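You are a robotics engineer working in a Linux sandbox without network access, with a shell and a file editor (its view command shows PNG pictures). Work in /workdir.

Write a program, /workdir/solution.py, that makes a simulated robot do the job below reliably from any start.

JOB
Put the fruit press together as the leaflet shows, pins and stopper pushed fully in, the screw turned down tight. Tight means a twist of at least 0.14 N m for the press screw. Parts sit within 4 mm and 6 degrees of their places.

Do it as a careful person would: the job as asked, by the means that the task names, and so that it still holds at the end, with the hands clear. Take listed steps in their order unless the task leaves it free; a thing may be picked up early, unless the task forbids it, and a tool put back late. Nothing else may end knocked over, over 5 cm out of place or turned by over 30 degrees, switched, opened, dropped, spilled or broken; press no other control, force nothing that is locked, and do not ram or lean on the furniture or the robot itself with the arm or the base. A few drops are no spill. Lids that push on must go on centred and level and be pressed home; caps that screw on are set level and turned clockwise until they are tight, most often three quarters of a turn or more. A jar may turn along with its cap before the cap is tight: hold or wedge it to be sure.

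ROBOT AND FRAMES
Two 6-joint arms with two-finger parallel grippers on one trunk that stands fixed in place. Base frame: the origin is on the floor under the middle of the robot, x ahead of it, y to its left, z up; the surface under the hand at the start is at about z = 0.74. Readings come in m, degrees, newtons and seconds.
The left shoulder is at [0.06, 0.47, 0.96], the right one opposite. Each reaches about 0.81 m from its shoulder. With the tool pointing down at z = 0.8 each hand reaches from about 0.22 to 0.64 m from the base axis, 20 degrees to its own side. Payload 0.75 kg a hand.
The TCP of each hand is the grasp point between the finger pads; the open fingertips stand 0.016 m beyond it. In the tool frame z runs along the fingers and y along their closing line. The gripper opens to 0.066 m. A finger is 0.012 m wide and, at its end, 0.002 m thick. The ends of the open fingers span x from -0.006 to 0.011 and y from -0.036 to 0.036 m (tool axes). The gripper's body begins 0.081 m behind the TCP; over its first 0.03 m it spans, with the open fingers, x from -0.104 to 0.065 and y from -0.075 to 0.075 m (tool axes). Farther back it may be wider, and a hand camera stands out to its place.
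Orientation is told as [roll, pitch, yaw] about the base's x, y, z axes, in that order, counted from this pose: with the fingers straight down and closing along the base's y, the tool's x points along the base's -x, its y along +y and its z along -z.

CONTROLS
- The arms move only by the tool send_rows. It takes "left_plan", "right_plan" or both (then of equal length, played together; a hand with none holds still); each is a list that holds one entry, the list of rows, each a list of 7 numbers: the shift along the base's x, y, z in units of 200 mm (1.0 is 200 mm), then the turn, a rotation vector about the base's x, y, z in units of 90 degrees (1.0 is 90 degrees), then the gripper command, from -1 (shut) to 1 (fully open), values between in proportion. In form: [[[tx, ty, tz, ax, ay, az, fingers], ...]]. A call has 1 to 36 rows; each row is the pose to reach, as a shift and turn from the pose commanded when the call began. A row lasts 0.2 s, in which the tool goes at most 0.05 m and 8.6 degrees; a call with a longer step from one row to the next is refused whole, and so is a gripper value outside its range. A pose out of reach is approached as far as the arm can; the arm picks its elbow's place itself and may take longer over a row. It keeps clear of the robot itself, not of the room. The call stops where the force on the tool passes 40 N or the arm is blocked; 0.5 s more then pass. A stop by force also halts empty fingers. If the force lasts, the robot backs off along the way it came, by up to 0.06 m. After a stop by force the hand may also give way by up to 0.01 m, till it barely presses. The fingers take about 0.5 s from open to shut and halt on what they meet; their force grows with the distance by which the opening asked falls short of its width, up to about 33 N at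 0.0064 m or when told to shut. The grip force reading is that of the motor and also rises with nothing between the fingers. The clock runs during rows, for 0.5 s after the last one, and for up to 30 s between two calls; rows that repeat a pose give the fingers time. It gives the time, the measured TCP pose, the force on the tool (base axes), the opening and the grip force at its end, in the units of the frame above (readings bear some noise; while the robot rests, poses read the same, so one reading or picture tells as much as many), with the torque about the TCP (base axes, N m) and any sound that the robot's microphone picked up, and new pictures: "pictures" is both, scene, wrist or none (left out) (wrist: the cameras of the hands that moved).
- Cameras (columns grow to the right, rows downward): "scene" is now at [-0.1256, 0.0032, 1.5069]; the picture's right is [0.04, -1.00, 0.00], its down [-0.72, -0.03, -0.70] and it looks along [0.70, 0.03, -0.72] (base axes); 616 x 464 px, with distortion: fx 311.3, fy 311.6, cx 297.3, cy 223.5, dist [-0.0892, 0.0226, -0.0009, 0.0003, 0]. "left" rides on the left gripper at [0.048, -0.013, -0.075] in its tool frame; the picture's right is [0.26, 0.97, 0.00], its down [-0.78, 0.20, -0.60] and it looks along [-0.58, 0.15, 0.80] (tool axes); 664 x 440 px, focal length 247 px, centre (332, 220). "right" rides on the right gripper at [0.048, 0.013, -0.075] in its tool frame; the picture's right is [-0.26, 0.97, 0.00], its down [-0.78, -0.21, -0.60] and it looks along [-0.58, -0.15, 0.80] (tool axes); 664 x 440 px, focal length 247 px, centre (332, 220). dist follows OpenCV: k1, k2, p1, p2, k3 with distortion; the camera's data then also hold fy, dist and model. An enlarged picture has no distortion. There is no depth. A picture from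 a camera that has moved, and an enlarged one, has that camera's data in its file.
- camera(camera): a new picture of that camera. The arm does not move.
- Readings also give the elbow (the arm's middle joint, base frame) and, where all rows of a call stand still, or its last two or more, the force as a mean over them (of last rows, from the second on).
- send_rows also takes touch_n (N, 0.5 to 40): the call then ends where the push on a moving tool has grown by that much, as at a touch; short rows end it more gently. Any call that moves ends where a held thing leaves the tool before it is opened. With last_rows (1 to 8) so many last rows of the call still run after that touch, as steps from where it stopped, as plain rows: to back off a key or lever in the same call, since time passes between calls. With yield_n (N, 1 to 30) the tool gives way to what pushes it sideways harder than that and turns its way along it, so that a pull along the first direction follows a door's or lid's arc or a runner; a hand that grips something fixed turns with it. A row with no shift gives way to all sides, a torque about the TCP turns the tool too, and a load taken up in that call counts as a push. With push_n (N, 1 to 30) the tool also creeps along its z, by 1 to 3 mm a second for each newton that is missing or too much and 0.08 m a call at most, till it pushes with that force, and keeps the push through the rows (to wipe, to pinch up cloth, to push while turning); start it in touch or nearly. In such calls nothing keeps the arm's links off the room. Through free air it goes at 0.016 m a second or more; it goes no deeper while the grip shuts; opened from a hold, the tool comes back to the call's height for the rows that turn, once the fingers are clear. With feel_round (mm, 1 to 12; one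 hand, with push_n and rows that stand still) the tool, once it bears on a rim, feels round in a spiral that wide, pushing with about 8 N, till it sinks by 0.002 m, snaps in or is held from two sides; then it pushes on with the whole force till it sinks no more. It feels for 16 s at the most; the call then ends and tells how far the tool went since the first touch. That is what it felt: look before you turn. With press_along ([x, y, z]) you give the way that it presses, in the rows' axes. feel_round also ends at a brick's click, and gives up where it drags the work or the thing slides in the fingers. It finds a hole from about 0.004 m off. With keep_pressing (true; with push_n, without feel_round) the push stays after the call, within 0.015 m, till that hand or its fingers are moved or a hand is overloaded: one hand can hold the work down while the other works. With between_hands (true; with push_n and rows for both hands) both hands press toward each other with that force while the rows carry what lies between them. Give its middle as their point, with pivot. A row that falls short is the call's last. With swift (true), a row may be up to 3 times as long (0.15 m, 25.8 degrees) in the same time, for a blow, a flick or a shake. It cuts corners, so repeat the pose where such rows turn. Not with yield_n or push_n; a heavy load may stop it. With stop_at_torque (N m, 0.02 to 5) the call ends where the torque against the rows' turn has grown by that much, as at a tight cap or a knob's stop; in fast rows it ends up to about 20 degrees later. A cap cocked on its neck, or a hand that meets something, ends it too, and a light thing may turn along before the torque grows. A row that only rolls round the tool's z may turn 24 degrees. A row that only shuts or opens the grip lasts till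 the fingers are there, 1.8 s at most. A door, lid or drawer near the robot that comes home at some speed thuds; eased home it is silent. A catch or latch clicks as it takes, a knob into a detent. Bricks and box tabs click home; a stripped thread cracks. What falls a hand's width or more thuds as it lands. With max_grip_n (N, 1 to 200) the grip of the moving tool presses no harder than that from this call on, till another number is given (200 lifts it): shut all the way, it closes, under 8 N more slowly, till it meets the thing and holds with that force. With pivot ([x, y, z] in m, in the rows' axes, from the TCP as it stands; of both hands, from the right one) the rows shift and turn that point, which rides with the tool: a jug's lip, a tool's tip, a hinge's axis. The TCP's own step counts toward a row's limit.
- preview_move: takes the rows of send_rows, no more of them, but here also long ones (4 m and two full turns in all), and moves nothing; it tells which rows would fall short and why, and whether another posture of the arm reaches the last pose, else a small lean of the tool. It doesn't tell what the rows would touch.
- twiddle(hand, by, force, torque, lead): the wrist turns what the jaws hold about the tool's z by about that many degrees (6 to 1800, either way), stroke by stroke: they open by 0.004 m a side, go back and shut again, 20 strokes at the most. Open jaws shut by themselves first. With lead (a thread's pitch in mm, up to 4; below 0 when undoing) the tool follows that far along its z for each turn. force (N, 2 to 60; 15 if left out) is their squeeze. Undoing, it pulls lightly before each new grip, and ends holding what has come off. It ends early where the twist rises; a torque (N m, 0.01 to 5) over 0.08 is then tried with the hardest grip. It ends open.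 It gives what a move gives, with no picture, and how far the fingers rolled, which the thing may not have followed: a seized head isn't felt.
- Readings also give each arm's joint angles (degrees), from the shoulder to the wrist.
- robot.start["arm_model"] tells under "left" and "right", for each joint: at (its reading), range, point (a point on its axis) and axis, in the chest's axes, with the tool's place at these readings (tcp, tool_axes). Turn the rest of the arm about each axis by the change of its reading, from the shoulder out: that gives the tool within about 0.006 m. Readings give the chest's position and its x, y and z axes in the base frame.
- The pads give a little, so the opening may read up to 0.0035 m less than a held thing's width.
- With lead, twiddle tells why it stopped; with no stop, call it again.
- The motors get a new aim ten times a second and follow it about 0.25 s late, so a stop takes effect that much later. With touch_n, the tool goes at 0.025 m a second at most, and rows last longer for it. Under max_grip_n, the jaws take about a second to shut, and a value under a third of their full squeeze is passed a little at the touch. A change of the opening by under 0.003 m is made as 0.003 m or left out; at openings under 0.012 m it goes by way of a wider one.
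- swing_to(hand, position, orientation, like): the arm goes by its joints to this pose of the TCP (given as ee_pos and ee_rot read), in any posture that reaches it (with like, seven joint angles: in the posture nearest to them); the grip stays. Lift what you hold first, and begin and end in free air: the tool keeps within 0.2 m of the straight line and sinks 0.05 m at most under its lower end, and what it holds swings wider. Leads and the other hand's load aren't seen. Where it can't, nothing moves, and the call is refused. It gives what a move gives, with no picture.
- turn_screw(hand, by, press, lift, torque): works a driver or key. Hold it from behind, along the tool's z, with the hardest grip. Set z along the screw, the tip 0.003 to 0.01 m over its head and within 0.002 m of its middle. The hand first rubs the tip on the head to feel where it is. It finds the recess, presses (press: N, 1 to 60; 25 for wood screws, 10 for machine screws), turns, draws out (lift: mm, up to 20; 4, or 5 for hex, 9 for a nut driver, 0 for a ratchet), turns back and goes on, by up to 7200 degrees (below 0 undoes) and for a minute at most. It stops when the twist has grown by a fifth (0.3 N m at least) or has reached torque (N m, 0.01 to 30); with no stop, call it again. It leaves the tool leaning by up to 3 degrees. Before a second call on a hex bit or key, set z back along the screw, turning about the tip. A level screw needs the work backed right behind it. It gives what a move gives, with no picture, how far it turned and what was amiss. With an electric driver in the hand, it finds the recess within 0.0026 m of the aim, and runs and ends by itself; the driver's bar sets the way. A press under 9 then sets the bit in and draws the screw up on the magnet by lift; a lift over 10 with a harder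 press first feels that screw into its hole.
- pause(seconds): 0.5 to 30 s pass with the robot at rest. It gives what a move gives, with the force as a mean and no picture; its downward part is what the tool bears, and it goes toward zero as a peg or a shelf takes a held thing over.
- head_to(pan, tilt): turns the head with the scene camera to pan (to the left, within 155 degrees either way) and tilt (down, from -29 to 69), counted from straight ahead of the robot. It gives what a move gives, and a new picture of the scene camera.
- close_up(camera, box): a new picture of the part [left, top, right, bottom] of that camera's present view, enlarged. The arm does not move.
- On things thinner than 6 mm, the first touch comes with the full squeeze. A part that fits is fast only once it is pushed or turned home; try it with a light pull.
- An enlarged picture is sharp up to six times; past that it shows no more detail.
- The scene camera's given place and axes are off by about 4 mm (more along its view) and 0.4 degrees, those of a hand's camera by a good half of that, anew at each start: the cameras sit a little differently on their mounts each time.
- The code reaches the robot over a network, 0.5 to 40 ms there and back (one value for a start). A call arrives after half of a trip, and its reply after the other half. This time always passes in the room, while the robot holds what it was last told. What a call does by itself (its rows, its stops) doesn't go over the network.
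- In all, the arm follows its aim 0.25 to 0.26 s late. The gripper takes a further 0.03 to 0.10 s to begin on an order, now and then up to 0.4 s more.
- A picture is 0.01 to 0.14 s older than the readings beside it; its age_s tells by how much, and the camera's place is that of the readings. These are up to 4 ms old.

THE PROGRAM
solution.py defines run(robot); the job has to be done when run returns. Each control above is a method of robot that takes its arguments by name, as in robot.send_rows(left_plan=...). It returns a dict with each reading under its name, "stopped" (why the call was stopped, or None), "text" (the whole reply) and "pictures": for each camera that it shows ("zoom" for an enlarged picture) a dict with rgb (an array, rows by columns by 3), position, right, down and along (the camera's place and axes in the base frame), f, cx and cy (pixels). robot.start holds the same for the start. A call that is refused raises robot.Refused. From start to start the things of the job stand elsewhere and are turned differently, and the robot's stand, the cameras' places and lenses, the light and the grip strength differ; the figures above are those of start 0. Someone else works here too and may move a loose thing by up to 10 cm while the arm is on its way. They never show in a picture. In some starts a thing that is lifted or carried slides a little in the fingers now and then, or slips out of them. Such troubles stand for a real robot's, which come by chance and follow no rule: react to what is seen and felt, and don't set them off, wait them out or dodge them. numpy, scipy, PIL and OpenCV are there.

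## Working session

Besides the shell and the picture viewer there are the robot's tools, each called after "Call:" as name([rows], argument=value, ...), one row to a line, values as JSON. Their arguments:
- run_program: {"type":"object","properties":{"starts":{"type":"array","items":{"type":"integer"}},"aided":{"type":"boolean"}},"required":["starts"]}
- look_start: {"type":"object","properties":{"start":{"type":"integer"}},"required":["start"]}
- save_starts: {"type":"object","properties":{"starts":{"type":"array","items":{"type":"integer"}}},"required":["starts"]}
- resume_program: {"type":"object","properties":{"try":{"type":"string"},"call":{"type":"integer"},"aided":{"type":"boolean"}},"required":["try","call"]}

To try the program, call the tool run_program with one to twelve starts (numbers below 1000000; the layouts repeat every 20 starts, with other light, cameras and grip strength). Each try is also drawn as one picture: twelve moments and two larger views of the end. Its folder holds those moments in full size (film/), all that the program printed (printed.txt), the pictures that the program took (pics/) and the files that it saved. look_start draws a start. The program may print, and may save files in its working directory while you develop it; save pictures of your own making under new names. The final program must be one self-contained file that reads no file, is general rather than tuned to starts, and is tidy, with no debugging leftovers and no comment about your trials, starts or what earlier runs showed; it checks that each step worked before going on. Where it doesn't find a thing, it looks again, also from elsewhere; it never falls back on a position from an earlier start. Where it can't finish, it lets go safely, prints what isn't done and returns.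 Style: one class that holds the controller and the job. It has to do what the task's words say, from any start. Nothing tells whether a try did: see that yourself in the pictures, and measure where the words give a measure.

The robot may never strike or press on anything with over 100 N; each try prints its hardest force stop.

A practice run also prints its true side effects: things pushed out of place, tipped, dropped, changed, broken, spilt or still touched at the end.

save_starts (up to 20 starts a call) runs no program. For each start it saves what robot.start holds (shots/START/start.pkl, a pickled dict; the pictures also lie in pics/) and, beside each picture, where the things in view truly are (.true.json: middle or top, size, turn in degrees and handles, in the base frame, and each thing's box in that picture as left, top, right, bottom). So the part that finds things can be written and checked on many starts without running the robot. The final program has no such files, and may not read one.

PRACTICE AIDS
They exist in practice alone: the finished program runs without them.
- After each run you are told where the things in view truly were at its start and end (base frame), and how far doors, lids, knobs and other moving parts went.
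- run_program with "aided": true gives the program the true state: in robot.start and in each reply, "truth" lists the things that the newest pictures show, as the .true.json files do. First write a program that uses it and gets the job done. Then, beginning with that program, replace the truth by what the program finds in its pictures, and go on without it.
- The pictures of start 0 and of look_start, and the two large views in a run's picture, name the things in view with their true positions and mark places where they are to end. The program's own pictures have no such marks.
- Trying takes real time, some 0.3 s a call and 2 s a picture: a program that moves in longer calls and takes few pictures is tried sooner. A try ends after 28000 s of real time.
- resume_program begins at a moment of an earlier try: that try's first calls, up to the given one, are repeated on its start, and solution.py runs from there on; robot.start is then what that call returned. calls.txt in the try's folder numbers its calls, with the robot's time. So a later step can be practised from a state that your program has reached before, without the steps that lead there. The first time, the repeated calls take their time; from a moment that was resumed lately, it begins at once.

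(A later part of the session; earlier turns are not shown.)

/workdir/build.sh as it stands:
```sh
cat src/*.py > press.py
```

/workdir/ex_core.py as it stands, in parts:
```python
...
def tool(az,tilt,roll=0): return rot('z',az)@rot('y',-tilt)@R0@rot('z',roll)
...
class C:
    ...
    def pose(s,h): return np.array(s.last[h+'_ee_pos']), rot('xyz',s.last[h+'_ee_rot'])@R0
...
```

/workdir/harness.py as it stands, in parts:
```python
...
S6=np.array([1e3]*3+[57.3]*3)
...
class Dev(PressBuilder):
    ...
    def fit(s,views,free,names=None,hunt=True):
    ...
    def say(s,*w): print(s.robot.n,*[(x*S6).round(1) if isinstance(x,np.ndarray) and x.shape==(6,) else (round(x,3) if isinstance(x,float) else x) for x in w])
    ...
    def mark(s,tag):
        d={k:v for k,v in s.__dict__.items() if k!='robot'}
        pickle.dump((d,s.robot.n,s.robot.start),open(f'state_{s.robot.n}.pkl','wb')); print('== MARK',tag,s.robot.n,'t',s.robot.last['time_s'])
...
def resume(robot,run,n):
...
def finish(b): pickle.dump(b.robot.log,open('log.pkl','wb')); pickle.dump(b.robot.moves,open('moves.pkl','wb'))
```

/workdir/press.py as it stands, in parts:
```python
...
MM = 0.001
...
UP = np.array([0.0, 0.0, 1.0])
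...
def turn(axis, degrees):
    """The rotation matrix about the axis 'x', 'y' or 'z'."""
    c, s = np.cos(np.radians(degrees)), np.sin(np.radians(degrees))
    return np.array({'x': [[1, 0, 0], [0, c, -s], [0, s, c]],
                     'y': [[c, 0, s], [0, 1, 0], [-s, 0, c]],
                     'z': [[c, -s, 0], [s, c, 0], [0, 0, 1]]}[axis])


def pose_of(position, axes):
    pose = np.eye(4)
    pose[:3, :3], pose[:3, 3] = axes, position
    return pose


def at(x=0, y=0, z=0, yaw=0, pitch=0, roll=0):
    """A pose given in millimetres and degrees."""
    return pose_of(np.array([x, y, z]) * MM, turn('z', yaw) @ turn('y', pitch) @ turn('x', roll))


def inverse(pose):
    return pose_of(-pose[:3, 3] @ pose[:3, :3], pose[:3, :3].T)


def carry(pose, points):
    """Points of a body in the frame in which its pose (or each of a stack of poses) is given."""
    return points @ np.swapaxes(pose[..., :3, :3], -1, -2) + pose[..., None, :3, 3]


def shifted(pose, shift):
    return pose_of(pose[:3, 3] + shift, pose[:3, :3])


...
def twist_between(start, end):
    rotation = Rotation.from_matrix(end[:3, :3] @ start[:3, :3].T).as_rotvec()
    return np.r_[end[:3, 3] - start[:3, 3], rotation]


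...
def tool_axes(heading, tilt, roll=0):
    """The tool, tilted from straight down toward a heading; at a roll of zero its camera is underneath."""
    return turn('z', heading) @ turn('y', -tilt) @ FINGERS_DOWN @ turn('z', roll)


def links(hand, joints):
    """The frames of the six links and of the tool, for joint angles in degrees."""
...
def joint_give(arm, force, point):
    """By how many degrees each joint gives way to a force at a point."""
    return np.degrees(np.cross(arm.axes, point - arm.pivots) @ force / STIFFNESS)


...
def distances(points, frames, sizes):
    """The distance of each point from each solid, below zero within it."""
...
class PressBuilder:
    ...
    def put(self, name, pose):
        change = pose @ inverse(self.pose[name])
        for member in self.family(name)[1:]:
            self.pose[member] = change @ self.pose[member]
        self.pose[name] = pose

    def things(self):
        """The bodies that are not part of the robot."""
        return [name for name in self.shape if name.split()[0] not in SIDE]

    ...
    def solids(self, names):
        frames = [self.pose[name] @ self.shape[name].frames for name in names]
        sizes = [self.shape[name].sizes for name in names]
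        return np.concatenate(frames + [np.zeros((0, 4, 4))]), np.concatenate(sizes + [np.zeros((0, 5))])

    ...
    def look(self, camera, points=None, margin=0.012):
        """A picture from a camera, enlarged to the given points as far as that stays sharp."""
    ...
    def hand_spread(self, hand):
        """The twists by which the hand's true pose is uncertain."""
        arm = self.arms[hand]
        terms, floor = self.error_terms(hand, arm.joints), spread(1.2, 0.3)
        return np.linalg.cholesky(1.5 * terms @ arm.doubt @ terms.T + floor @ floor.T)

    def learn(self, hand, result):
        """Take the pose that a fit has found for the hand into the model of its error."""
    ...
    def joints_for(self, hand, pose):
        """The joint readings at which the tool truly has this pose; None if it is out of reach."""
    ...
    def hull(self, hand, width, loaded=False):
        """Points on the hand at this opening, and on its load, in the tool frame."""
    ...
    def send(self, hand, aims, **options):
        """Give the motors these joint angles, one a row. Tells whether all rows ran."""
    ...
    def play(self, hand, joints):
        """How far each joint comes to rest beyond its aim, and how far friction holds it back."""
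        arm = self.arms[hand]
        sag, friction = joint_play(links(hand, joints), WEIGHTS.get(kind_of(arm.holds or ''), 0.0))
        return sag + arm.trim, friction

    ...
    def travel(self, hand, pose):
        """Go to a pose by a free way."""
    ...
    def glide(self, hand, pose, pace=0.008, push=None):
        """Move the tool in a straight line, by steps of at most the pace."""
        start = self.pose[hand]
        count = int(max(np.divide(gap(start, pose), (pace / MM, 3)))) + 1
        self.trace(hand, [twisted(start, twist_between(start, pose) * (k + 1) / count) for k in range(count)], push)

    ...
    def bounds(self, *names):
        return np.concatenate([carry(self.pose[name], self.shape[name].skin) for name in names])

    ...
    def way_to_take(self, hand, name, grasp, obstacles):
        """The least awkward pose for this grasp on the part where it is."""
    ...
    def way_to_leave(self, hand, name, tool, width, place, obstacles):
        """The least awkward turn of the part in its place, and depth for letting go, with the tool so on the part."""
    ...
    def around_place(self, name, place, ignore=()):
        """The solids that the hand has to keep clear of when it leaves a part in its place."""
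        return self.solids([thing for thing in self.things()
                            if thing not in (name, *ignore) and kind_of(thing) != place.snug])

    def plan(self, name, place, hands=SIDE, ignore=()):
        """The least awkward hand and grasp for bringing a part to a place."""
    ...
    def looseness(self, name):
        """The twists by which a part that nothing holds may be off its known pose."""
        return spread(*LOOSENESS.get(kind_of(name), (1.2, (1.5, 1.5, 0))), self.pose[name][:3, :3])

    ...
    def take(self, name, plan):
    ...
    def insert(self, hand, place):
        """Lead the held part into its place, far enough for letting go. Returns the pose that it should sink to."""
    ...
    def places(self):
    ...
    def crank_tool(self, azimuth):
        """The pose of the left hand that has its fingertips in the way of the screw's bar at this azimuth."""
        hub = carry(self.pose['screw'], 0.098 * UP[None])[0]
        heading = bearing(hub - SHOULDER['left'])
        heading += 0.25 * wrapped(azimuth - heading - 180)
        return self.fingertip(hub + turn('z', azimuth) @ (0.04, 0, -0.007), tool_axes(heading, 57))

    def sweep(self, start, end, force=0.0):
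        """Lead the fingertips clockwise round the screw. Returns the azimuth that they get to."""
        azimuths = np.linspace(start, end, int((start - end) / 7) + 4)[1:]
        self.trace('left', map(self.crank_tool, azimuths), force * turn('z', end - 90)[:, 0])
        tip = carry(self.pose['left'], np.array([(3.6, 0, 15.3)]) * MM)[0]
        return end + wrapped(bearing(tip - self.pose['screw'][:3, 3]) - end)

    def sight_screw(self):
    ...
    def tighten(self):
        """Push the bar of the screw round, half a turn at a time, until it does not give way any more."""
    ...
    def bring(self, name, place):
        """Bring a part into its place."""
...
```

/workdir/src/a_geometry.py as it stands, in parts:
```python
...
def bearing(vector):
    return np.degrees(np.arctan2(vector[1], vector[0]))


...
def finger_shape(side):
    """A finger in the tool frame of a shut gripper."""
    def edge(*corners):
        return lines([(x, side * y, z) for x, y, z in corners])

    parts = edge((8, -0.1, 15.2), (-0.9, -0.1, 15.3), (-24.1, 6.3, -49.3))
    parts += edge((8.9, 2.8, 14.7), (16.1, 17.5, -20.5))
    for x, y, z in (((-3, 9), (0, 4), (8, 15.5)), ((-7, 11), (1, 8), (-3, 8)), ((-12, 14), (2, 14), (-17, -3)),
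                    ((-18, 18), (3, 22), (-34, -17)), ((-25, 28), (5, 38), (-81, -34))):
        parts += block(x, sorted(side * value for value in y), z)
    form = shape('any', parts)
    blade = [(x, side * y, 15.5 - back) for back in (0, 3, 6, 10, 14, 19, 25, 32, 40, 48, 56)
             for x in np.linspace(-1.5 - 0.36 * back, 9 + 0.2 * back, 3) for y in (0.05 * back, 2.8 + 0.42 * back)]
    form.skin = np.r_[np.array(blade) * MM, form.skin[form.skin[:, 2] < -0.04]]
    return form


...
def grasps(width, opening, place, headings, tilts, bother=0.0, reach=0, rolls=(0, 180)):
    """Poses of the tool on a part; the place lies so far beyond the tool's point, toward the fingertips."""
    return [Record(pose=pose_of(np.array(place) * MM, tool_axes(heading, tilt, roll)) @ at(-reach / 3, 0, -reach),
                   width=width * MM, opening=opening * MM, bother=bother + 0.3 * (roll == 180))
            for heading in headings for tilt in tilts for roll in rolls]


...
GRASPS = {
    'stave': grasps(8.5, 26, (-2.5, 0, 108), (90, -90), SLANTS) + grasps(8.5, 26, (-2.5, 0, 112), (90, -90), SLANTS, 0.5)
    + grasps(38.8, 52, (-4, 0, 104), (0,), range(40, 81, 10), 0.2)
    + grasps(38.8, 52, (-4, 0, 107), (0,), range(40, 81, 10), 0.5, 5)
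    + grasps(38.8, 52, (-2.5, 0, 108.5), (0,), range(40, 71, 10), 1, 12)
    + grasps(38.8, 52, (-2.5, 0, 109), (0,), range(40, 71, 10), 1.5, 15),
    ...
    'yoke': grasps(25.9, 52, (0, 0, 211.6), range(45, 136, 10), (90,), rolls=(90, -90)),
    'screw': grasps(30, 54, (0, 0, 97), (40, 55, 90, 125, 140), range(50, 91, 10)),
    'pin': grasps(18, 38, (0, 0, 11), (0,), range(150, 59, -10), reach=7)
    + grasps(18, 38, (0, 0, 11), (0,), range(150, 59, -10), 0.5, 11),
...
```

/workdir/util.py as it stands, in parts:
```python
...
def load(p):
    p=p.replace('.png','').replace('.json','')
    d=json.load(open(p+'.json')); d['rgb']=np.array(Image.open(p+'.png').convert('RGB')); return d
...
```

```bash
cd /workdir && grep -v '^$' runs/029_start0/printed.txt | cut -c1-200; tail -12 runs/029_start0/calls.txt | cut -c1-300; python -c "
import pickle
L=pickle.load(open('runs/029_start0/log.pkl','rb'))
for l in L[-2:]: print(l)
M=pickle.load(open('runs/029_start0/moves.pkl','rb'))
import numpy as np
np.set_printoptions(precision=2,suppress=True)
for m in M[-4:]: print(m['n'],m['hand'],m['q0'],m['path'][-1],m['q'],len(m['path']),m['force'])
"
```

```text
123 >> pin 0 right 0.501 [-8.68  0.    3.31] [0.5  0.   0.87] 0.5
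126   sight pin 0 all 0.83 part 0.89/63 hand [-0.1  0.   0.3  0.1 -0.  -0. ] part [ 0.3 -0.1 -0.1  0.   0.3 -0.3] w 37.9
131   sight pin 0 all 0.82 part 0.86/37 hand [-0.2  0.2 -0.4 -0.  -0.  -0. ] part [-0.3 -0.   1.2  0.1  1.   0.7] w 16.7
131 leave 0.0 0.024
134   sight pin 0 all 0.66 part 0.67/26 hand [ 0.4  0.1  0.8 -0.  -0.2 -0.1] part [ 0.5  0.1  0.9 -0.  -0.3 -0.1] w 16.7
137   sight pin 0 all 0.66 part 0.73/25 hand [-0.1 -0.2  0.   0.   0.  -0.1] part [-0.1 -0.2  0.   0.  -0.  -0.1] w 16.7
138 settled True [-3.3  0.4  0.1 -0.  -0.3 -0.1]
139 pressed [ 5.3 -0.7 -0.8  0.   0.1 -0.1]
140 deeper 0 [23.6  0.5 -1.2  0.1  0.2 -0.1]
142   sight pin 0 all 0.68 part 0.60/25 hand [ 0.2  0.2 -0.1  0.   0.1 -0.1] part [ 0.2  0.3 -0.1  0.   0.3 -0.1] w 16.7
142 in 24.0 [23.7  0.8 -1.3  0.1  0.5 -0.2]
145   sight pin 0 all 0.65 part 0.60/25 hand [-0.2  0.1  0.2  0.  -0.   0.1] part [-0.2  0.1  0.2  0.   0.1  0. ] w 16.7
145 pushed 6 [-0.42  1.02 -1.2 ]
149   sight pin 0 all 0.67 part 0.70/47 hand [ 0.3 -0.3 -0.1 -0.   0.  -0. ] part [ 0.   0.4 -3.   0.1 -1.5 -0.9] w 40.6
149 << final pin 0 True [ 0.   0.4 -3.   0.1 -1.5 -0.9]
== MARK pin 0 149 t 234.3
149 spot [0.34 0.   0.75] 0.803 2.168
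152   sight pin 1 all 0.83 part 0.84/110 hand [ 0.   1.1 -1.   0.1 -0.3 -0.4] part [ 0.7 -0.2 -0.8 -0.  -0.  -0.2] w 37.7
157   sight pin 1 all 0.85 part 0.87/81 hand [ 0.2  0.4 -0.1 -0.   0.2 -0.2] part [-0.6  0.4  1.2 -0.1  0.2 -0.4] w 16.7
160   sight pin 1 all 0.79 part 0.70/78 hand [ 1.   0.3  0.7 -0.1 -0.   0.2] part [ 1.1  0.2  0.6 -0.1 -0.2  0.6] w 16.7
167   sight pin 1 all 0.74 part 0.71/116 hand [ 0.4 -0.2  0.7 -0.1  0.   0. ] part [-0.2 -2.4 -0.4 -0.   0.1 -0.9] w 28.6
167 >> pin 1 left 1.829 [-11.59   0.    10.68] [0.94 0.   0.34] 0.5
171   sight pin 1 all 0.71 part 0.79/96 hand [-1.6  0.  -1.2 -0.   0.1  0.1] part [-0.2  0.1  0.2  0.  -0.2  0.5] w 37.9
176   sight pin 1 all 0.69 part 0.69/66 hand [-0.3 -0.  -0.3 -0.2 -0.1  0.3] part [-0.7 -0.1  0.6 -0.   0.2  0.6] w 16.2
176 leave 0.199 0.024
179   sight pin 1 all 0.68 part 0.85/69 hand [ 1.2 -0.2 -0.3  0.1 -0.1 -0. ] part [ 1.2 -0.5 -0.7 -0.1  1.6 -1.4] w 16.2
182   sight pin 1 all 0.67 part 0.83/69 hand [-0.1 -0.2 -0.2 -0.   0.   0.1] part [-0.2 -0.1 -0.2  0.   0.4 -0.2] w 16.2
183 settled True [-3.6 -0.4  0.1  0.   0.1 -0.2]
184 pressed [ 4.5 -0.2  0.1  0.  -0.2 -0. ]
185 deeper 0 [23.4  0.7  0.3  0.2  0.2 -0. ]
187   sight pin 1 all 0.66 part 0.89/63 hand [ 0.2 -0.3 -0.3 -0.1  0.1 -0. ] part [ 0.1 -0.3 -0.2 -0.   0.2 -0.2] w 16.2
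187 in 24.0 [23.5  0.4  0.1  0.1  0.4 -0.2]
190   sight pin 1 all 0.65 part 0.89/63 hand [ 0.  -0.  -0.1  0.   0.1  0. ] part [ 0.1 -0.1 -0.2  0.   0.1 -0.1] w 16.2
190 pushed 6 [-0.28  0.09 -0.38]
194   sight pin 1 all 0.66 part 0.82/100 hand [ 0.3  0.2  0.2  0.1 -0.   0. ] part [-1.6  0.2 -2.4 -0.  -4.2 -0.3] w 34.3
194 << final pin 1 True [-1.6  0.2 -2.4 -0.  -4.2 -0.3]
== MARK pin 1 194 t 319.2
194 >> screw right 3.908 [ 0.  0. 97.] [ 0.54  0.77 -0.34] 0.3
198   sight screw all 0.77 part 0.82/113 hand [-1.1  1.8 -2.6 -0.   0.2  0.2] part [-0.1  0.2 -0.   0.4  0.  -0.2] w 53.6
Traceback (most recent call last):
  File "/workdir/press.py", line 1536, in bring
    self.take(name, plan)
    ~~~~~~~~~^^^^^^^^^^^^
  File "/workdir/press.py", line 1248, in take
    raise RuntimeError(f'the hand does not get to the {name}')
RuntimeError: the hand does not get to the screw
== MARK fail 199 t 333.0
188 314.8 s send_rows
189 314.8 s camera
190 314.8 s close_up
191 316.6 s send_rows
192 319.2 s send_rows
193 319.2 s camera
194 319.2 s close_up
195 324.6 s send_rows
196 330.4 s send_rows
197 330.4 s camera
198 330.4 s close_up
199 333.0 s send_rows
(198, 'close_up', '5.91 times; it has an f, cx and cy of its own')
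(199, 'send_rows', "time_s: 333.0\nleft_ee_pos: [0.2422, 0.5593, 1.1213]\nleft_ee_rot: [1.5, 0.7, -0.8]\nleft_ft_force: [-0.3, -0.4, -1.1]\nleft_ft_torque: [-0.06, -0.01, -0.03]\nleft_gripper_width: 0.0343\nleft_finger_force: 0.2\nleft_joint angles: [-24.4, -28.2, 0.0, 105.0, -1.8, 103.2, -25.7]\nleft_elbow: [-0.021, 0.4332, 1.252]\nright_ee_pos: [0.6785, -0.1666, 0.8427]\nright_ee_rot: [21.3, 68.4, -110.6]\nright_ft_force: [2.6, -0.6, 3.0]\nright_ft_torque: [-0.15, -0.05, 0.11]\nright_gripper_width: 0.0539\nright_finger_force: 0.8\nright_joint angles: [18.9, 53.5, 0.0, 73.2, 116.9, 29.4, 41.3]\nright_elbow: [0.3223, -0.381, 1.0908]\nright joints allow a turn about the tool's z of: [130.0, -210.0]\nchest position: [-0.0, 0.0, 0.9602]\nchest axes: [[1.0, 0.0, 0.0001], [0.0, 1.0, 0.0], [-0.0001, 0.0, 1.0]]\nhead pan, tilt: [2.0, 42.0]")
192 left [-28.64  40.34  86.34 -33.08  22.59  -4.94] [-27.55  33.31  92.3  -32.65  23.98  -4.69] [-27.53  33.24  92.34 -32.7   23.85  -4.52] 7 [-1.7  0.  -0.8]
195 left [-27.53  33.24  92.34 -32.7   23.85  -4.52] [ 24.57 -28.14 104.88   1.85 103.42  25.65] [ 24.47 -28.21 105.13   1.73 103.16  25.68] 18 [-0.3  0.3 -1.5]
196 right [-27.3  -29.82 106.75  -2.04  99.14 -30.41] [ 19.68  49.71  74.17 110.55  27.09  49.01] [ 19.67  49.69  74.04 110.17  27.11  49.63] 22 [-4.8 -2.5  0.2]
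199 right [ 19.67  49.69  74.04 110.17  27.11  49.63] [ 19.23  54.16  73.86 117.06  29.3   41.61] [ 18.84  53.54  73.16 116.89  29.4   41.36] 5 [ 2.6 -0.6  3. ]
```

View /workdir/runs/029_start0/film.png

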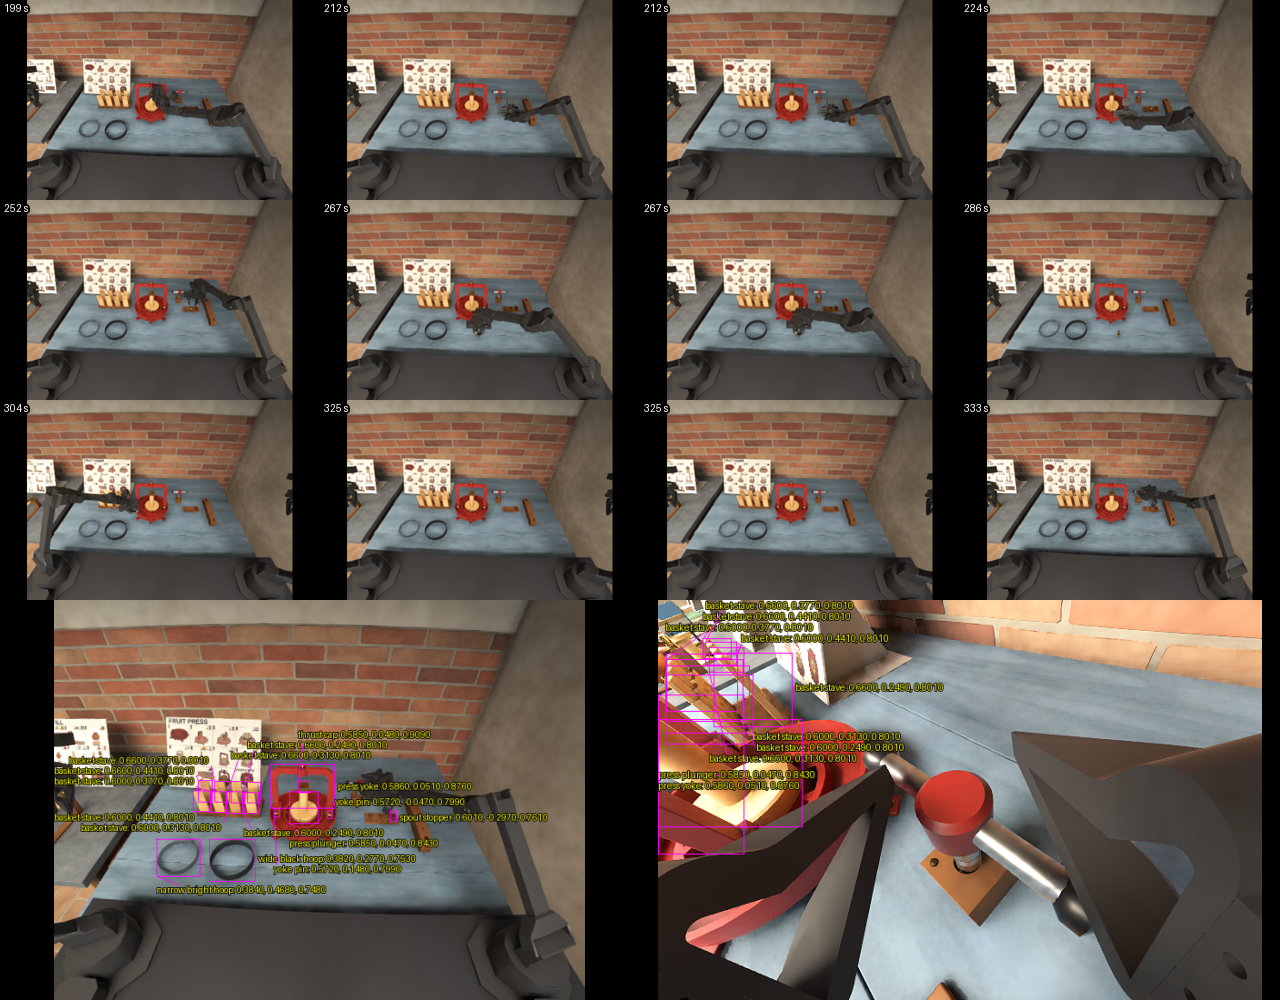

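```bash
cd /workdir && cat p1.py && cat > tmp/q1.py <<'E'
import sys; sys.path.insert(0,'/workdir')
from harness import *
class R: 
    start=None; Refused=Exception
b=resume(R(),29,199)
h='right'; T=b.pose[h]
print(inverse(b.pose['screw'])@T, b.arms[h].width)
pts=carry(T,b.hull(h,b.arms[h].width)); d=distances(pts,*b.solids(['screw'])).min(axis=1); k=d.argmin(); print(d[k]*1e3,b.hull(h,b.arms[h].width)[k]*1e3)
pl=b.plan('screw',b.places()['screw']); print(pl.cost,pl.take.cost,pl.take.yaw); T=b.pose['screw']@pl.take.tool
print(twist_between(b.pose[h],T)*S6)
pts=carry(T,b.hull(h,.054)); d=distances(pts,*b.solids(['screw'])).min(axis=1); k=d.argmin(); print(d[k]*1e3,b.hull(h,b.arms[h].width)[k]*1e3)
print(carry(inverse(T)@b.pose['screw'],np.array([[0,-.056,.098],[0,.056,.098]]))*1e3)
E
python tmp/q1.py; grep -h '>> screw' runs/02*/printed.txt
```

```text
from harness import *
class R: start=None; Refused=Exception
b=resume(R,14,376)
t=time.time()
B=b.pose['base']
for name,place in b.places().items():
    plan=b.plan(name,place)
    if plan.cost<1e9:
        l=b.way_to_leave(plan.hand,name,plan.grasp.pose,plan.grasp.width,place,b.around_place(name,place))
        print(name,plan.hand,'%.1f %.1f %.1f'%(plan.cost,plan.take.cost,l.cost),l.depth,(l.mouth@plan.grasp.pose)[:3,2],(l.mouth@plan.grasp.pose)[:3,1],plan.grasp.bother,round(time.time()-t,1))
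    else: print(name,'none')
    b.parent[name]=None; b.put(name,place.pose)
[[ 0.15  0.76  0.63  0.01]
 [ 0.25 -0.65  0.72 -0.  ]
 [ 0.95  0.05 -0.29  0.11]
 [ 0.    0.    0.    1.  ]] 0.0539
-3.5865163160564335 [-21.66  29.75 -40.5 ]
3.9084243319700662 2.4547030159589713 0
[ -5.9    2.91 -12.94  -0.2    1.49   0.13]
1.8996054834816058 [-18.78  29.35 -32.5 ]
[[-13.52  36.34 -40.42]
 [ 15.42 -36.28  39.79]]
194 >> screw right 3.307 [ 0.  0. 97.] [ 0.54  0.77 -0.34] 0.3
194 >> screw right 3.908 [ 0.  0. 97.] [ 0.54  0.77 -0.34] 0.3
```

```bash
cd /workdir && python - <<'E'
import re
s=open('src/a_geometry.py').read()
s=s.replace("""    blade = [(x, side * y, 15.5 - back) for back in (0, 3, 6, 10, 14, 19, 25, 32, 40, 48, 56)
             for x in np.linspace(-1.5 - 0.36 * back, 9 + 0.2 * back, 3) for y in (0.05 * back, 2.8 + 0.42 * back)]
""","""    blade = [(x, side * y, 15.5 - back) for back in (0, 3, 6, 10, 14, 19, 25, 32, 40, 48, 56)
             for x in np.linspace(-1.5 - 0.36 * back, 9 + 0.2 * back, 3 + back // 18)
             for y in np.linspace(0.05 * back, 2.8 + 0.42 * back, 2 + back // 24)]
""")
s=s.replace("""    'screw': grasps(30, 54, (0, 0, 97), (40, 55, 90, 125, 140), range(50, 91, 10)),
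""","""    'screw': grasps(30, 54, (0, 0, 97), (80, 90, 100), range(50, 91, 10))
    + grasps(15.2, 36, (0, 0, 73), range(-40, 41, 10), range(65, 91, 5), 0.5, 5),
""")
open('src/a_geometry.py','w').write(s)
E
sh build.sh; cat > tmp/q1.py <<'E'
import sys; sys.path.insert(0,'/workdir')
from harness import *
class R: 
    start=None; Refused=Exception
b=resume(R(),29,194)
place=b.places()['screw']; name='screw'
here=b.solids(b.things()); there=b.around_place(name,place)
out=[]
for g in GRASPS['screw']:
    t=b.way_to_take('right',name,g,here)
    if t.cost<50:
        l=b.way_to_leave('right',name,g.pose,g.width,place,there)
        out.append((t.cost+l.cost+g.bother,t.cost,l.cost,g.pose[:3,3]*1e3,bearing(g.pose[:3,2]),np.degrees(np.arccos(-g.pose[2,2])),g.bother))
for o in sorted(out,key=lambda o:o[0])[:15]: print(*[np.round(x,1) for x in o])
E
python tmp/q1.py
```

```text
0.8 0.1 0.2 [-4.3 -0.8 75.9] 10.0 75.0 0.5
0.8 0.3 0.0 [-4.6 -0.8 75.5] 10.0 80.0 0.5
1.1 0.2 0.4 [-4.1  0.  76.3] 0.0 70.0 0.5
1.2 0.1 0.5 [-4.4  0.  75.9] 0.0 75.0 0.5
1.4 0.9 0.0 [-4.8 -0.8 75.1] 10.0 85.0 0.5
1.5 0.4 0.6 [-4.6  0.  75.5] 0.0 80.0 0.5
1.5 0.4 0.3 [-5.3 -0.  73.1] 0.0 70.0 0.8
1.6 0.5 0.6 [-4.1 -0.7 76.3] 10.0 70.0 0.5
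1.7 0.3 0.9 [-3.8  0.  76.6] 0.0 65.0 0.5
1.8 0.3 0.7 [-5.2 -0.  73.6] 0.0 65.0 0.8
2.0 1.3 0.2 [-4.3  0.8 75.9] -10.0 75.0 0.5
2.0 1.2 0.3 [-4.8  0.  75.1] 0.0 85.0 0.5
2.2 1.1 0.6 [-4.1  0.7 76.3] -10.0 70.0 0.5
2.5 2.0 0.0 [-4.6  0.8 75.5] -10.0 80.0 0.5
2.6 1.3 0.4 [-5.2  0.9 73.1] -10.0 70.0 0.8
```

```bash
cd /workdir && cat > solution.py <<'E'
import sys; sys.path.insert(0,'/workdir')
from harness import *
def run(robot):
    b=resume(robot,29,194)
    try:
      for name in ('screw',):
        b.bring(name,b.places()[name])
      finger=b.tighten()
      for force in (3,5,7,9):
        finger=b.sweep(finger,finger-1,force)
        b.say('force',force,finger,b.arms['left'].force,b.sight_screw())
      b.mark('pushed')
      b.glide('left', shifted(b.crank_tool(finger + 10), 0.035 * UP))
      b.say(b.sight_screw())
    except Exception: traceback.print_exc(limit=-2); b.mark('fail')
    finish(b); print('\n'*1500)
E
```

```text
(no output)
```

Call:
resume_program(try="029_start0", call=194)

```text
start 0: the program ran to its end; ended at 578 s after 136 calls; force stops 0; side effects: none; picture: runs/030_start0/film.png
truly, at the start (base frame, m): basket stave middle [0.6, 0.441, 0.801], turned -90.0 degrees; basket stave middle [0.6, 0.377, 0.801], turned -90.0 degrees; basket stave middle [0.6, 0.313, 0.801], turned -90.0 degrees; basket stave middle [0.6, 0.249, 0.801], turned -90.0 degrees; basket stave middle [0.66, 0.441, 0.801], turned -90.0 degrees; basket stave middle [0.66, 0.377, 0.801], turned -90.0 degrees; basket stave middle [0.66, 0.313, 0.801], turned -90.0 degrees; basket stave middle [0.66, 0.249, 0.801], turned -90.0 degrees; wide black hoop middle [0.382, 0.277, 0.753], turned -82.0 degrees; narrow bright hoop middle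 [0.384, 0.468, 0.748], turned -107.0 degrees; press plunger middle [0.36, -0.065, 0.807], turned -67.0 degrees; thrust cap middle [0.468, -0.287, 0.75], turned -117.0 degrees; press yoke middle [0.565, -0.385, 0.856], turned 0.0 degrees; yoke pin middle [0.601, -0.213, 0.761], turned -90.0 degrees; yoke pin middle [0.601, -0.255, 0.761], turned -90.0 degrees; spout stopper middle [0.601, -0.297, 0.761], turned -90.0 degrees
truly, at the end (base frame, m): basket stave middle [0.6, 0.441, 0.801], turned -90.0 degrees; basket stave middle [0.6, 0.377, 0.801], turned -90.0 degrees; basket stave middle [0.6, 0.313, 0.801], turned -90.0 degrees; basket stave middle [0.6, 0.249, 0.801], turned -90.0 degrees; basket stave middle [0.66, 0.441, 0.801], turned -90.0 degrees; basket stave middle [0.66, 0.377, 0.801], turned -90.0 degrees; basket stave middle [0.66, 0.313, 0.801], turned -90.0 degrees; basket stave middle [0.66, 0.249, 0.801], turned -90.0 degrees; wide black hoop middle [0.382, 0.277, 0.753], turned -82.0 degrees; narrow bright hoop middle [0.384, 0.468, 0.748], turned -107.0 degrees; press plunger middle [0.585, 0.047, 0.843], turned -95.0 degrees; thrust cap middle [0.585, 0.048, 0.909], turned -40.0 degrees; press yoke middle [0.588, 0.051, 0.876], turned 90.0 degrees; yoke pin middle [0.571, -0.047, 0.799], turned -92.0 degrees; yoke pin middle [0.57, 0.148, 0.799], turned -90.0 degrees; spout stopper middle [0.601, -0.297, 0.761], turned -90.0 degrees
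  0.71 24.18]
297 screw 0.72 0.80 [  4.31   0.83 182.86] -147.437 yoke [-1.99  0.75 24.17]
300 step 42.17
301 step 29.292
304 screw 0.70 0.60 [  4.05   0.75 182.28] -164.756 yoke [-2.13  0.85 23.94]
307 screw 0.67 0.56 [  4.34   0.38 181.99] -165.953 yoke [-2.19  0.78 24.15]
310 step 204.991
311 step 192.89
312 step 179.391
313 step 163.321
314 step 153.789
315 step 151.663
== MARK stiff 315 t 562.4
318 screw 0.67 0.29 [  3.35  -0.12 175.38] -28.105 yoke [-1.93  0.54 23.99]
318 force 3 144.91 [ 2.2 -2.6  5.2] 151.641
321 screw 0.67 0.53 [  4.41  -0.42 177.7 ] 118.821 yoke [-1.44  0.62 23.82]
321 force 5 138.973 [-1.4  1.9  0.3] 118.567
324 screw 0.66 0.30 [  4.45  -1.24 180.06] -67.281 yoke [-1.42  0.71 23.98]
324 force 7 131.721 [-0.6  0.7  2.5] 112.465
327 screw 0.67 0.53 [  3.83  -1.13 179.93] -75.399 yoke [-1.45  0.76 24.16]
327 force 9 119.6 [ 5.6 -3.6  2. ] 104.347
== MARK pushed 327 t 573.8
330 screw 0.70 0.66 [  3.48  -0.36 180.11] -75.194 yoke [-1.5   0.81 24.01]
330 104.552
```

```bash
cd /workdir && grep -v '^$' runs/030_start0/printed.txt | cut -c1-200
```

```text
194 >> screw right 0.805 [-4.33 -0.76 75.9 ] [ 0.95  0.17 -0.26] 0.5
199   sight screw all 0.73 part 0.72/141 hand [ 0.3  0.6 -0.1  0.1 -0.1 -0. ] part [-0.1  0.   0.   0.1  0.1 -0.7] w 35.6
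204   sight screw all 0.66 part 0.64/71 hand [-0.3 -0.4 -0.3 -0.1 -0.   0.1] part [-1.4 -1.1  0.2 -0.5  0.3  1.4] w 15.0
204 leave 0.273 0.036
207   sight screw all 0.62 part 0.67/73 hand [ 0.4 -0.3  0.7  0.2 -0.  -0.1] part [ 0.8  0.1  0.7  0.4 -0.1 -0.7] w 14.8
210   sight screw all 0.64 part 0.68/77 hand [-0.1 -0.1 -0.5  0.1  0.  -0. ] part [-0.2 -0.1 -0.5  0.   0.1 -0.1] w 14.8
210 settled True [ 0.2  0.2  2.2 -0.1  0.3 -0.1]
211 pressed [ 0.1 -0.4 -6.5 -0.2  0.2 -0.2]
212 deeper 0 [  0.6   0.6 -36.   -0.2  -0.2   0.1]
214   sight screw all 0.54 part 0.72/68 hand [ 0.7 -0.5 -0.8 -0.1  0.1  0.1] part [ 0.6 -0.4 -0.1 -0.   0.7 -0.4] w 15.0
214 in 36.0 [  1.3   0.2 -36.1  -0.3   0.5  -0.3]
218   sight screw all 0.68 part 0.70/140 hand [ 0.1 -0.7  0.3 -0.  -0.4 -0.4] part [-0.2  0.3 -0.2 -0.1  0.2 -0.8] w 39.1
218 << final screw True [-0.2  0.3 -0.2 -0.1  0.2 -0.8]
== MARK screw 218 t 360.5
222 screw 0.74 0.78 [  0.21   0.86 212.15] 104.059 yoke [ 0.69  0.66 23.96]
227 screw 0.71 0.57 [  0.62   0.74 213.14] 27.538 yoke [ 0.52  0.88 23.74]
230 screw 0.73 0.78 [  1.24   0.54 211.8 ] 27.297 yoke [ 0.34  0.92 24.38]
235 screw 0.72 0.70 [  2.6    1.01 207.31] -156.898 yoke [-0.25  0.9  24.47]
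238 screw 0.72 0.76 [  2.72   1.08 207.23] -155.821 yoke [-0.25  0.97 24.57]
243 screw 0.73 0.81 [  0.57   1.12 202.05] 26.301 yoke [-0.93  0.86 23.44]
246 screw 0.70 0.74 [  0.85   0.08 202.23] 25.738 yoke [-1.21  0.84 23.59]
251 screw 0.65 0.30 [  4.52   0.48 198.22] -145.593 yoke [-1.11  0.89 23.76]
254 screw 0.72 0.78 [  4.8    0.85 198.52] -145.088 yoke [-1.38  0.79 23.92]
259 screw 0.70 0.60 [  4.22   0.35 198.16] -161.439 yoke [-1.61  0.92 23.76]
262 screw 0.69 0.66 [  4.52  -0.45 198.27] -160.653 yoke [-1.57  0.75 24.09]
267 screw 0.71 0.77 [  4.29   0.49 194.49] 28.561 yoke [-1.89  0.81 23.85]
270 screw 0.69 0.77 [  3.73   0.15 194.31] 28.744 yoke [-2.15  0.77 23.6 ]
275 screw 0.70 0.65 [  3.83   0.14 190.42] -156.225 yoke [-2.14  0.73 23.94]
278 screw 0.68 0.57 [  4.39  -0.34 190.41] -157.159 yoke [-2.06  0.71 24.29]
283 screw 0.71 0.64 [  3.79  -0.45 186.55] 25.576 yoke [-1.96  0.77 23.96]
286 screw 0.68 0.71 [  3.73  -1.07 186.56] 29.154 yoke [-2.14  0.68 24.  ]
289 step 66.161
290 step 52.059
291 step 39.117
294 screw 0.67 0.53 [  4.17   0.26 182.81] -147.793 yoke [-2.1   0.71 24.18]
297 screw 0.72 0.80 [  4.31   0.83 182.86] -147.437 yoke [-1.99  0.75 24.17]
300 step 42.17
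301 step 29.292
304 screw 0.70 0.60 [  4.05   0.75 182.28] -164.756 yoke [-2.13  0.85 23.94]
307 screw 0.67 0.56 [  4.34   0.38 181.99] -165.953 yoke [-2.19  0.78 24.15]
310 step 204.991
311 step 192.89
312 step 179.391
313 step 163.321
314 step 153.789
315 step 151.663
== MARK stiff 315 t 562.4
318 screw 0.67 0.29 [  3.35  -0.12 175.38] -28.105 yoke [-1.93  0.54 23.99]
318 force 3 144.91 [ 2.2 -2.6  5.2] 151.641
321 screw 0.67 0.53 [  4.41  -0.42 177.7 ] 118.821 yoke [-1.44  0.62 23.82]
321 force 5 138.973 [-1.4  1.9  0.3] 118.567
324 screw 0.66 0.30 [  4.45  -1.24 180.06] -67.281 yoke [-1.42  0.71 23.98]
324 force 7 131.721 [-0.6  0.7  2.5] 112.465
327 screw 0.67 0.53 [  3.83  -1.13 179.93] -75.399 yoke [-1.45  0.76 24.16]
327 force 9 119.6 [ 5.6 -3.6  2. ] 104.347
== MARK pushed 327 t 573.8
330 screw 0.70 0.66 [  3.48  -0.36 180.11] -75.194 yoke [-1.5   0.81 24.01]
330 104.552
```

```bash
cd /workdir && ls runs/030_start0 && python -c "
import json,glob
for f in sorted(glob.glob('shots/0/pics/*.true.json')):
    d=json.load(open(f)); print(f, d.keys())
    for t in d['things']: print('  ',{k:v for k,v in t.items() if k not in('box',)}) if 'stave' not in t['name'] else None
" | cut -c1-330 | head -40
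```

```text
calls.txt
film
film.png
fits
log.pkl
moves.pkl
pics
printed.txt
solution.py
state_218.pkl
state_315.pkl
state_327.pkl
shots/0/pics/000_left.true.json dict_keys(['time_s', 'things'])
   {'name': 'wide black hoop', 'centre': [0.382, 0.277, 0.753], 'size': [0.145, 0.145, 0.026], 'yaw': -82.0, 'tilt': 0, 'foot_top_z': [0.74, 0.766]}
   {'name': 'narrow bright hoop', 'centre': [0.384, 0.468, 0.748], 'size': [0.136, 0.136, 0.016], 'yaw': -107.0, 'tilt': 0, 'foot_top_z': [0.74, 0.756]}
   {'name': 'press plunger', 'centre': [0.36, -0.065, 0.807], 'size': [0.104, 0.104, 0.135], 'yaw': -67.0, 'tilt': 0, 'foot_top_z': [0.74, 0.875]}
   {'name': 'thrust cap', 'centre': [0.468, -0.287, 0.75], 'size': [0.04, 0.04, 0.02], 'yaw': -117.0, 'tilt': 0, 'foot_top_z': [0.74, 0.76]}
   {'name': 'press yoke', 'centre': [0.565, -0.385, 0.856], 'size': [0.216, 0.036, 0.224], 'yaw': 0.0, 'tilt': 0, 'foot_top_z': [0.744, 0.968]}
   {'name': 'yoke pin', 'centre': [0.601, -0.213, 0.761], 'size': [0.018, 0.048, 0.018], 'yaw': -90.0, 'tilt': 0, 'foot_top_z': [0.752, 0.77]}
   {'name': 'yoke pin', 'centre': [0.601, -0.255, 0.761], 'size': [0.018, 0.048, 0.018], 'yaw': -90.0, 'tilt': 0, 'foot_top_z': [0.752, 0.77]}
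   {'name': 'spout stopper', 'centre': [0.601, -0.297, 0.761], 'size': [0.018, 0.048, 0.018], 'yaw': -90.0, 'tilt': 0, 'foot_top_z': [0.752, 0.77]}
shots/0/pics/000_right.true.json dict_keys(['time_s', 'things'])
   {'name': 'wide black hoop', 'centre': [0.382, 0.277, 0.753], 'size': [0.145, 0.145, 0.026], 'yaw': -82.0, 'tilt': 0, 'foot_top_z': [0.74, 0.766]}
   {'name': 'narrow bright hoop', 'centre': [0.384, 0.468, 0.748], 'size': [0.136, 0.136, 0.016], 'yaw': -107.0, 'tilt': 0, 'foot_top_z': [0.74, 0.756]}
   {'name': 'press plunger', 'centre': [0.36, -0.065, 0.807], 'size': [0.104, 0.104, 0.135], 'yaw': -67.0, 'tilt': 0, 'foot_top_z': [0.74, 0.875]}
   {'name': 'thrust cap', 'centre': [0.468, -0.287, 0.75], 'size': [0.04, 0.04, 0.02], 'yaw': -117.0, 'tilt': 0, 'foot_top_z': [0.74, 0.76]}
   {'name': 'press yoke', 'centre': [0.565, -0.385, 0.856], 'size': [0.216, 0.036, 0.224], 'yaw': 0.0, 'tilt': 0, 'foot_top_z': [0.744, 0.968]}
   {'name': 'yoke pin', 'centre': [0.601, -0.213, 0.761], 'size': [0.018, 0.048, 0.018], 'yaw': -90.0, 'tilt': 0, 'foot_top_z': [0.752, 0.77]}
   {'name': 'yoke pin', 'centre': [0.601, -0.255, 0.761], 'size': [0.018, 0.048, 0.018], 'yaw': -90.0, 'tilt': 0, 'foot_top_z': [0.752, 0.77]}
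   {'name': 'spout stopper', 'centre': [0.601, -0.297, 0.761], 'size': [0.018, 0.048, 0.018], 'yaw': -90.0, 'tilt': 0, 'foot_top_z': [0.752, 0.77]}
shots/0/pics/000_scene.true.json dict_keys(['time_s', 'things'])
   {'name': 'wide black hoop', 'centre': [0.382, 0.277, 0.753], 'size': [0.145, 0.145, 0.026], 'yaw': -82.0, 'tilt': 0, 'foot_top_z': [0.74, 0.766]}
   {'name': 'narrow bright hoop', 'centre': [0.384, 0.468, 0.748], 'size': [0.136, 0.136, 0.016], 'yaw': -107.0, 'tilt': 0, 'foot_top_z': [0.74, 0.756]}
   {'name': 'press plunger', 'centre': [0.36, -0.065, 0.807], 'size': [0.104, 0.104, 0.135], 'yaw': -67.0, 'tilt': 0, 'foot_top_z': [0.74, 0.875]}
   {'name': 'thrust cap', 'centre': [0.468, -0.287, 0.75], 'size': [0.04, 0.04, 0.02], 'yaw': -117.0, 'tilt': 0, 'foot_top_z': [0.74, 0.76]}
   {'name': 'press yoke', 'centre': [0.565, -0.385, 0.856], 'size': [0.216, 0.036, 0.224], 'yaw': 0.0, 'tilt': 0, 'foot_top_z': [0.744, 0.968]}
   {'name': 'yoke pin', 'centre': [0.601, -0.213, 0.761], 'size': [0.018, 0.048, 0.018], 'yaw': -90.0, 'tilt': 0, 'foot_top_z': [0.752, 0.77]}
   {'name': 'yoke pin', 'centre': [0.601, -0.255, 0.761], 'size': [0.018, 0.048, 0.018], 'yaw': -90.0, 'tilt': 0, 'foot_top_z': [0.752, 0.77]}
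   {'name': 'spout stopper', 'centre': [0.601, -0.297, 0.761], 'size': [0.018, 0.048, 0.018], 'yaw': -90.0, 'tilt': 0, 'foot_top_z': [0.752, 0.77]}
```

View /workdir/runs/030_start0/film.png

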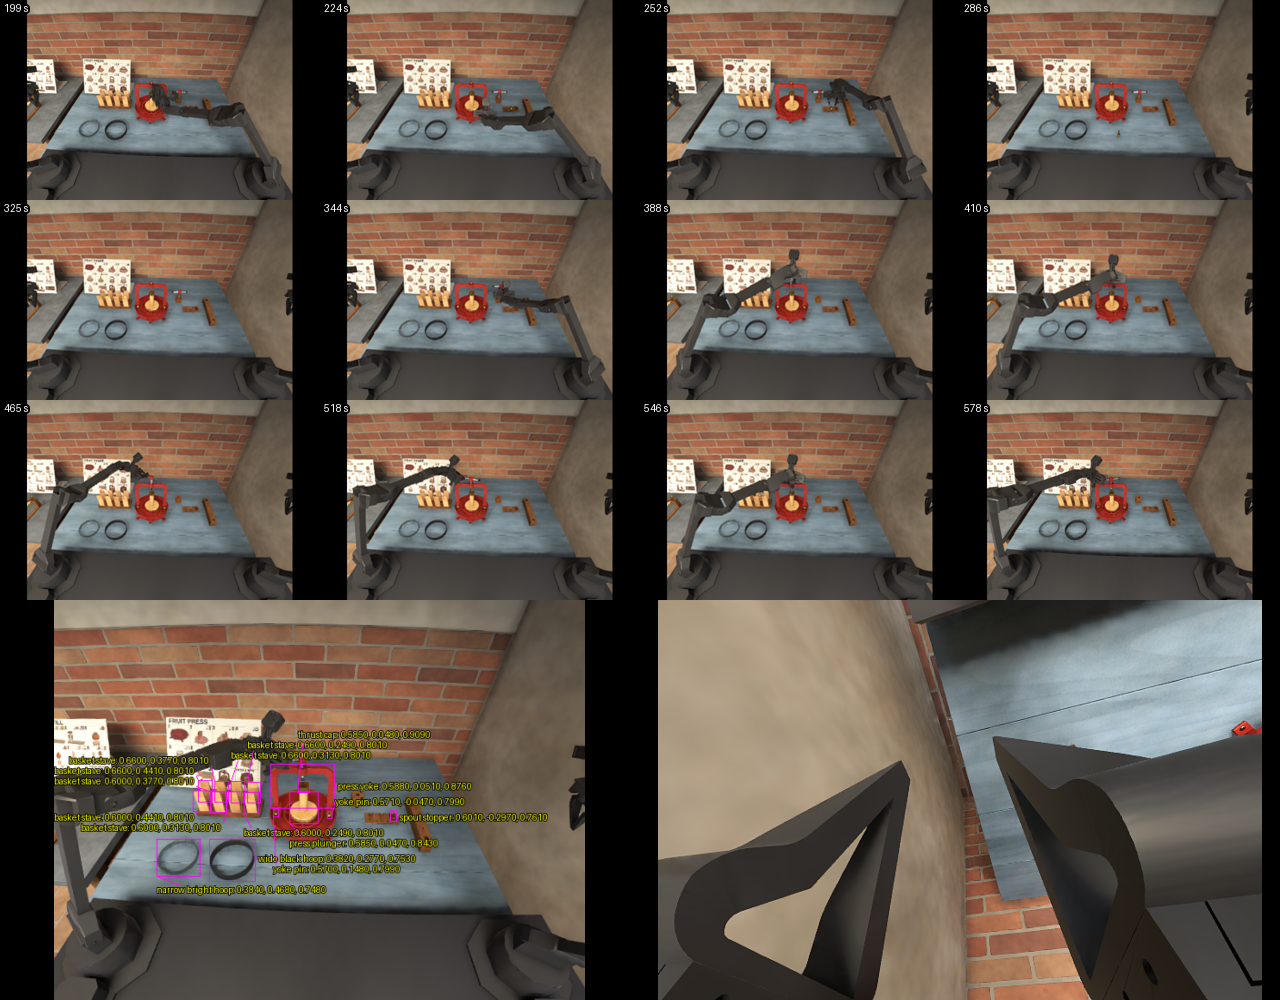

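```bash
cd /workdir && cat > solution.py <<'E'
import sys; sys.path.insert(0,'/workdir')
from harness import *
def run(robot):
    b=resume(robot,30,315)
    h='left'; arm=b.arms[h]
    def az():
        tip = carry(b.pose['left'], np.array([(3.6, 0, 15.3)]) * MM)[0]
        return bearing(tip - b.pose['screw'][:3, 3])
    try:
      b.put('screw',b.pose['screw']@at(yaw=az()-17-bearing(b.pose['screw'][:3,1])))
      b.travel('right',pose_of([.5,-.17,.97],tool_axes(50,85,0)))
      prev=None
      for force in (0,1,2,3,3,4,5,5,6,7,7,9,9,11,11,14,14,17,17,20,20):
        a=az(); way=turn('z',a-90)[:,0]
        joints=b.joints_for(h,b.crank_tool(a)); fr=links(h,joints); sag,fric=b.play(h,joints)
        give=joint_give(fr,force*way,fr.tool[:3,3]); aim=joints-sag+give+fric*np.clip(give/.1,-1,1)
        prev=aim if prev is None else prev
        b.send(h,list(np.linspace(prev,aim,5)[1:])+[aim]*2); prev=aim
        unitgive=joint_give(fr,way,fr.tool[:3,3]); defl=aim+sag-fric*np.clip(give/.1,-1,1)-arm.joints
        views=[b.look('right'),b.look('scene',b.bounds('screw','yoke'))]
        r=b.fit(views,{'right':b.hand_spread('right'),'yoke':b.looseness('yoke'),'screw':b.looseness('screw')})
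        if r.overall>.45: b.learn('right',r)
        p,y=(inverse(b.pose['base'])@b.pose[n] for n in('screw','yoke'))
        b.say('F',force,'az %.1f'%az(),'est %.1f'%(defl@unitgive/(unitgive@unitgive)),'ft %.1f'%(arm.force@way),'share %.2f'%r.share['screw'],'bar %.1f'%(bearing(p[:3,1])%180),p[:3,3]*1e3,y[:3,3]*1e3,np.degrees(y[0,2]))
    except Exception: traceback.print_exc(limit=-2); b.mark('fail')
    finish(b); print('\n'*1500)
E
```

```text
(no output)
```

Call:
resume_program(try="030_start0", call=315)

```text
start 0: the program ran to its end; ended at 617 s after 64 calls; force stops 1, the hardest at 40 N; side effects: pr screw is still touched; picture: runs/031_start0/film.png
truly, at the start (base frame, m): basket stave middle [0.6, 0.441, 0.801], turned -90.0 degrees; basket stave middle [0.6, 0.377, 0.801], turned -90.0 degrees; basket stave middle [0.6, 0.313, 0.801], turned -90.0 degrees; basket stave middle [0.6, 0.249, 0.801], turned -90.0 degrees; basket stave middle [0.66, 0.441, 0.801], turned -90.0 degrees; basket stave middle [0.66, 0.377, 0.801], turned -90.0 degrees; basket stave middle [0.66, 0.313, 0.801], turned -90.0 degrees; basket stave middle [0.66, 0.249, 0.801], turned -90.0 degrees; wide black hoop middle [0.382, 0.277, 0.753], turned -82.0 degrees; narrow bright hoop middle [0.384, 0.468, 0.748], turned -107.0 degrees; press plunger middle [0.36, -0.065, 0.807], turned -67.0 degrees; thrust cap middle [0.468, -0.287, 0.75], turned -117.0 degrees; press yoke middle [0.565, -0.385, 0.856], turned 0.0 degrees; yoke pin middle [0.601, -0.213, 0.761], turned -90.0 degrees; yoke pin middle [0.601, -0.255, 0.761], turned -90.0 degrees; spout stopper middle [0.601, -0.297, 0.761], turned -90.0 degrees
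truly, at the end (base frame, m): basket stave middle [0.6, 0.441, 0.801], turned -90.0 degrees; basket stave middle [0.6, 0.377, 0.801], turned -90.0 degrees; basket stave middle [0.6, 0.313, 0.801], turned -90.0 degrees; basket stave middle [0.6, 0.249, 0.801], turned -90.0 degrees; basket stave middle [0.66, 0.441, 0.801], turned -90.0 degrees; basket stave middle [0.66, 0.377, 0.801], turned -90.0 degrees; basket stave middle [0.66, 0.313, 0.801], turned -90.0 degrees; basket stave middle [0.66, 0.249, 0.801], turned -90.0 degrees; wide black hoop middle [0.382, 0.277, 0.753], turned -82.0 degrees; narrow bright hoop middle [0.384, 0.468, 0.748], turned -107.0 degrees; press plunger middle [0.585, 0.047, 0.843], turned -95.0 degrees; thrust cap middle [0.585, 0.048, 0.909], turned -40.0 degrees; press yoke middle [0.588, 0.051, 0.876], turned 90.0 degrees; yoke pin middle [0.57, -0.047, 0.799], turned -92.0 degrees; yoke pin middle [0.57, 0.148, 0.799], turned -90.0 degrees; press screw middle [0.591, 0.051, 0.975], turned -76.0 degrees
ped in row 6 (left hand): the force on the tool passed its limit at 40 N (the readings are from after the stop); the commanded pose is now the measured one
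358 F 11 az 114.9 est 8.3 ft 3.5 share 0.59 bar 118.1 [  5.74   0.05 180.58] [-1.48  0.82 24.05] 1.976
361 F 11 az 113.5 est 10.5 ft -21.8 share 0.56 bar 117.7 [  5.65   0.02 180.41] [-1.24  0.89 23.76] 2.075
364 F 14 az 112.7 est 13.2 ft -26.3 share 0.59 bar 117.3 [  5.4   -0.   180.18] [-1.29  0.81 23.75] 2.081
367 F 14 az 111.9 est 13.7 ft -23.8 share 0.62 bar 117.1 [  5.17  -0.62 180.05] [-1.33  0.7  23.76] 2.08
370 F 17 az 112.4 est 17.2 ft -26.3 share 0.58 bar 117.0 [  4.99  -0.44 180.  ] [-1.37  0.74 23.76] 2.093
373 F 17 az 111.6 est 17.5 ft -27.3 share 0.61 bar 116.9 [  4.88  -0.95 179.91] [-1.33  0.68 23.62] 2.144
376 F 20 az 111.3 est 19.6 ft -32.8 share 0.60 bar 116.9 [  4.84  -0.92 180.  ] [-1.38  0.76 23.6 ] 2.15
379 F 20 az 111.5 est 19.4 ft -34.3 share 0.59 bar 117.1 [  4.9   -0.68 179.97] [-1.35  0.73 23.61] 2.141
```

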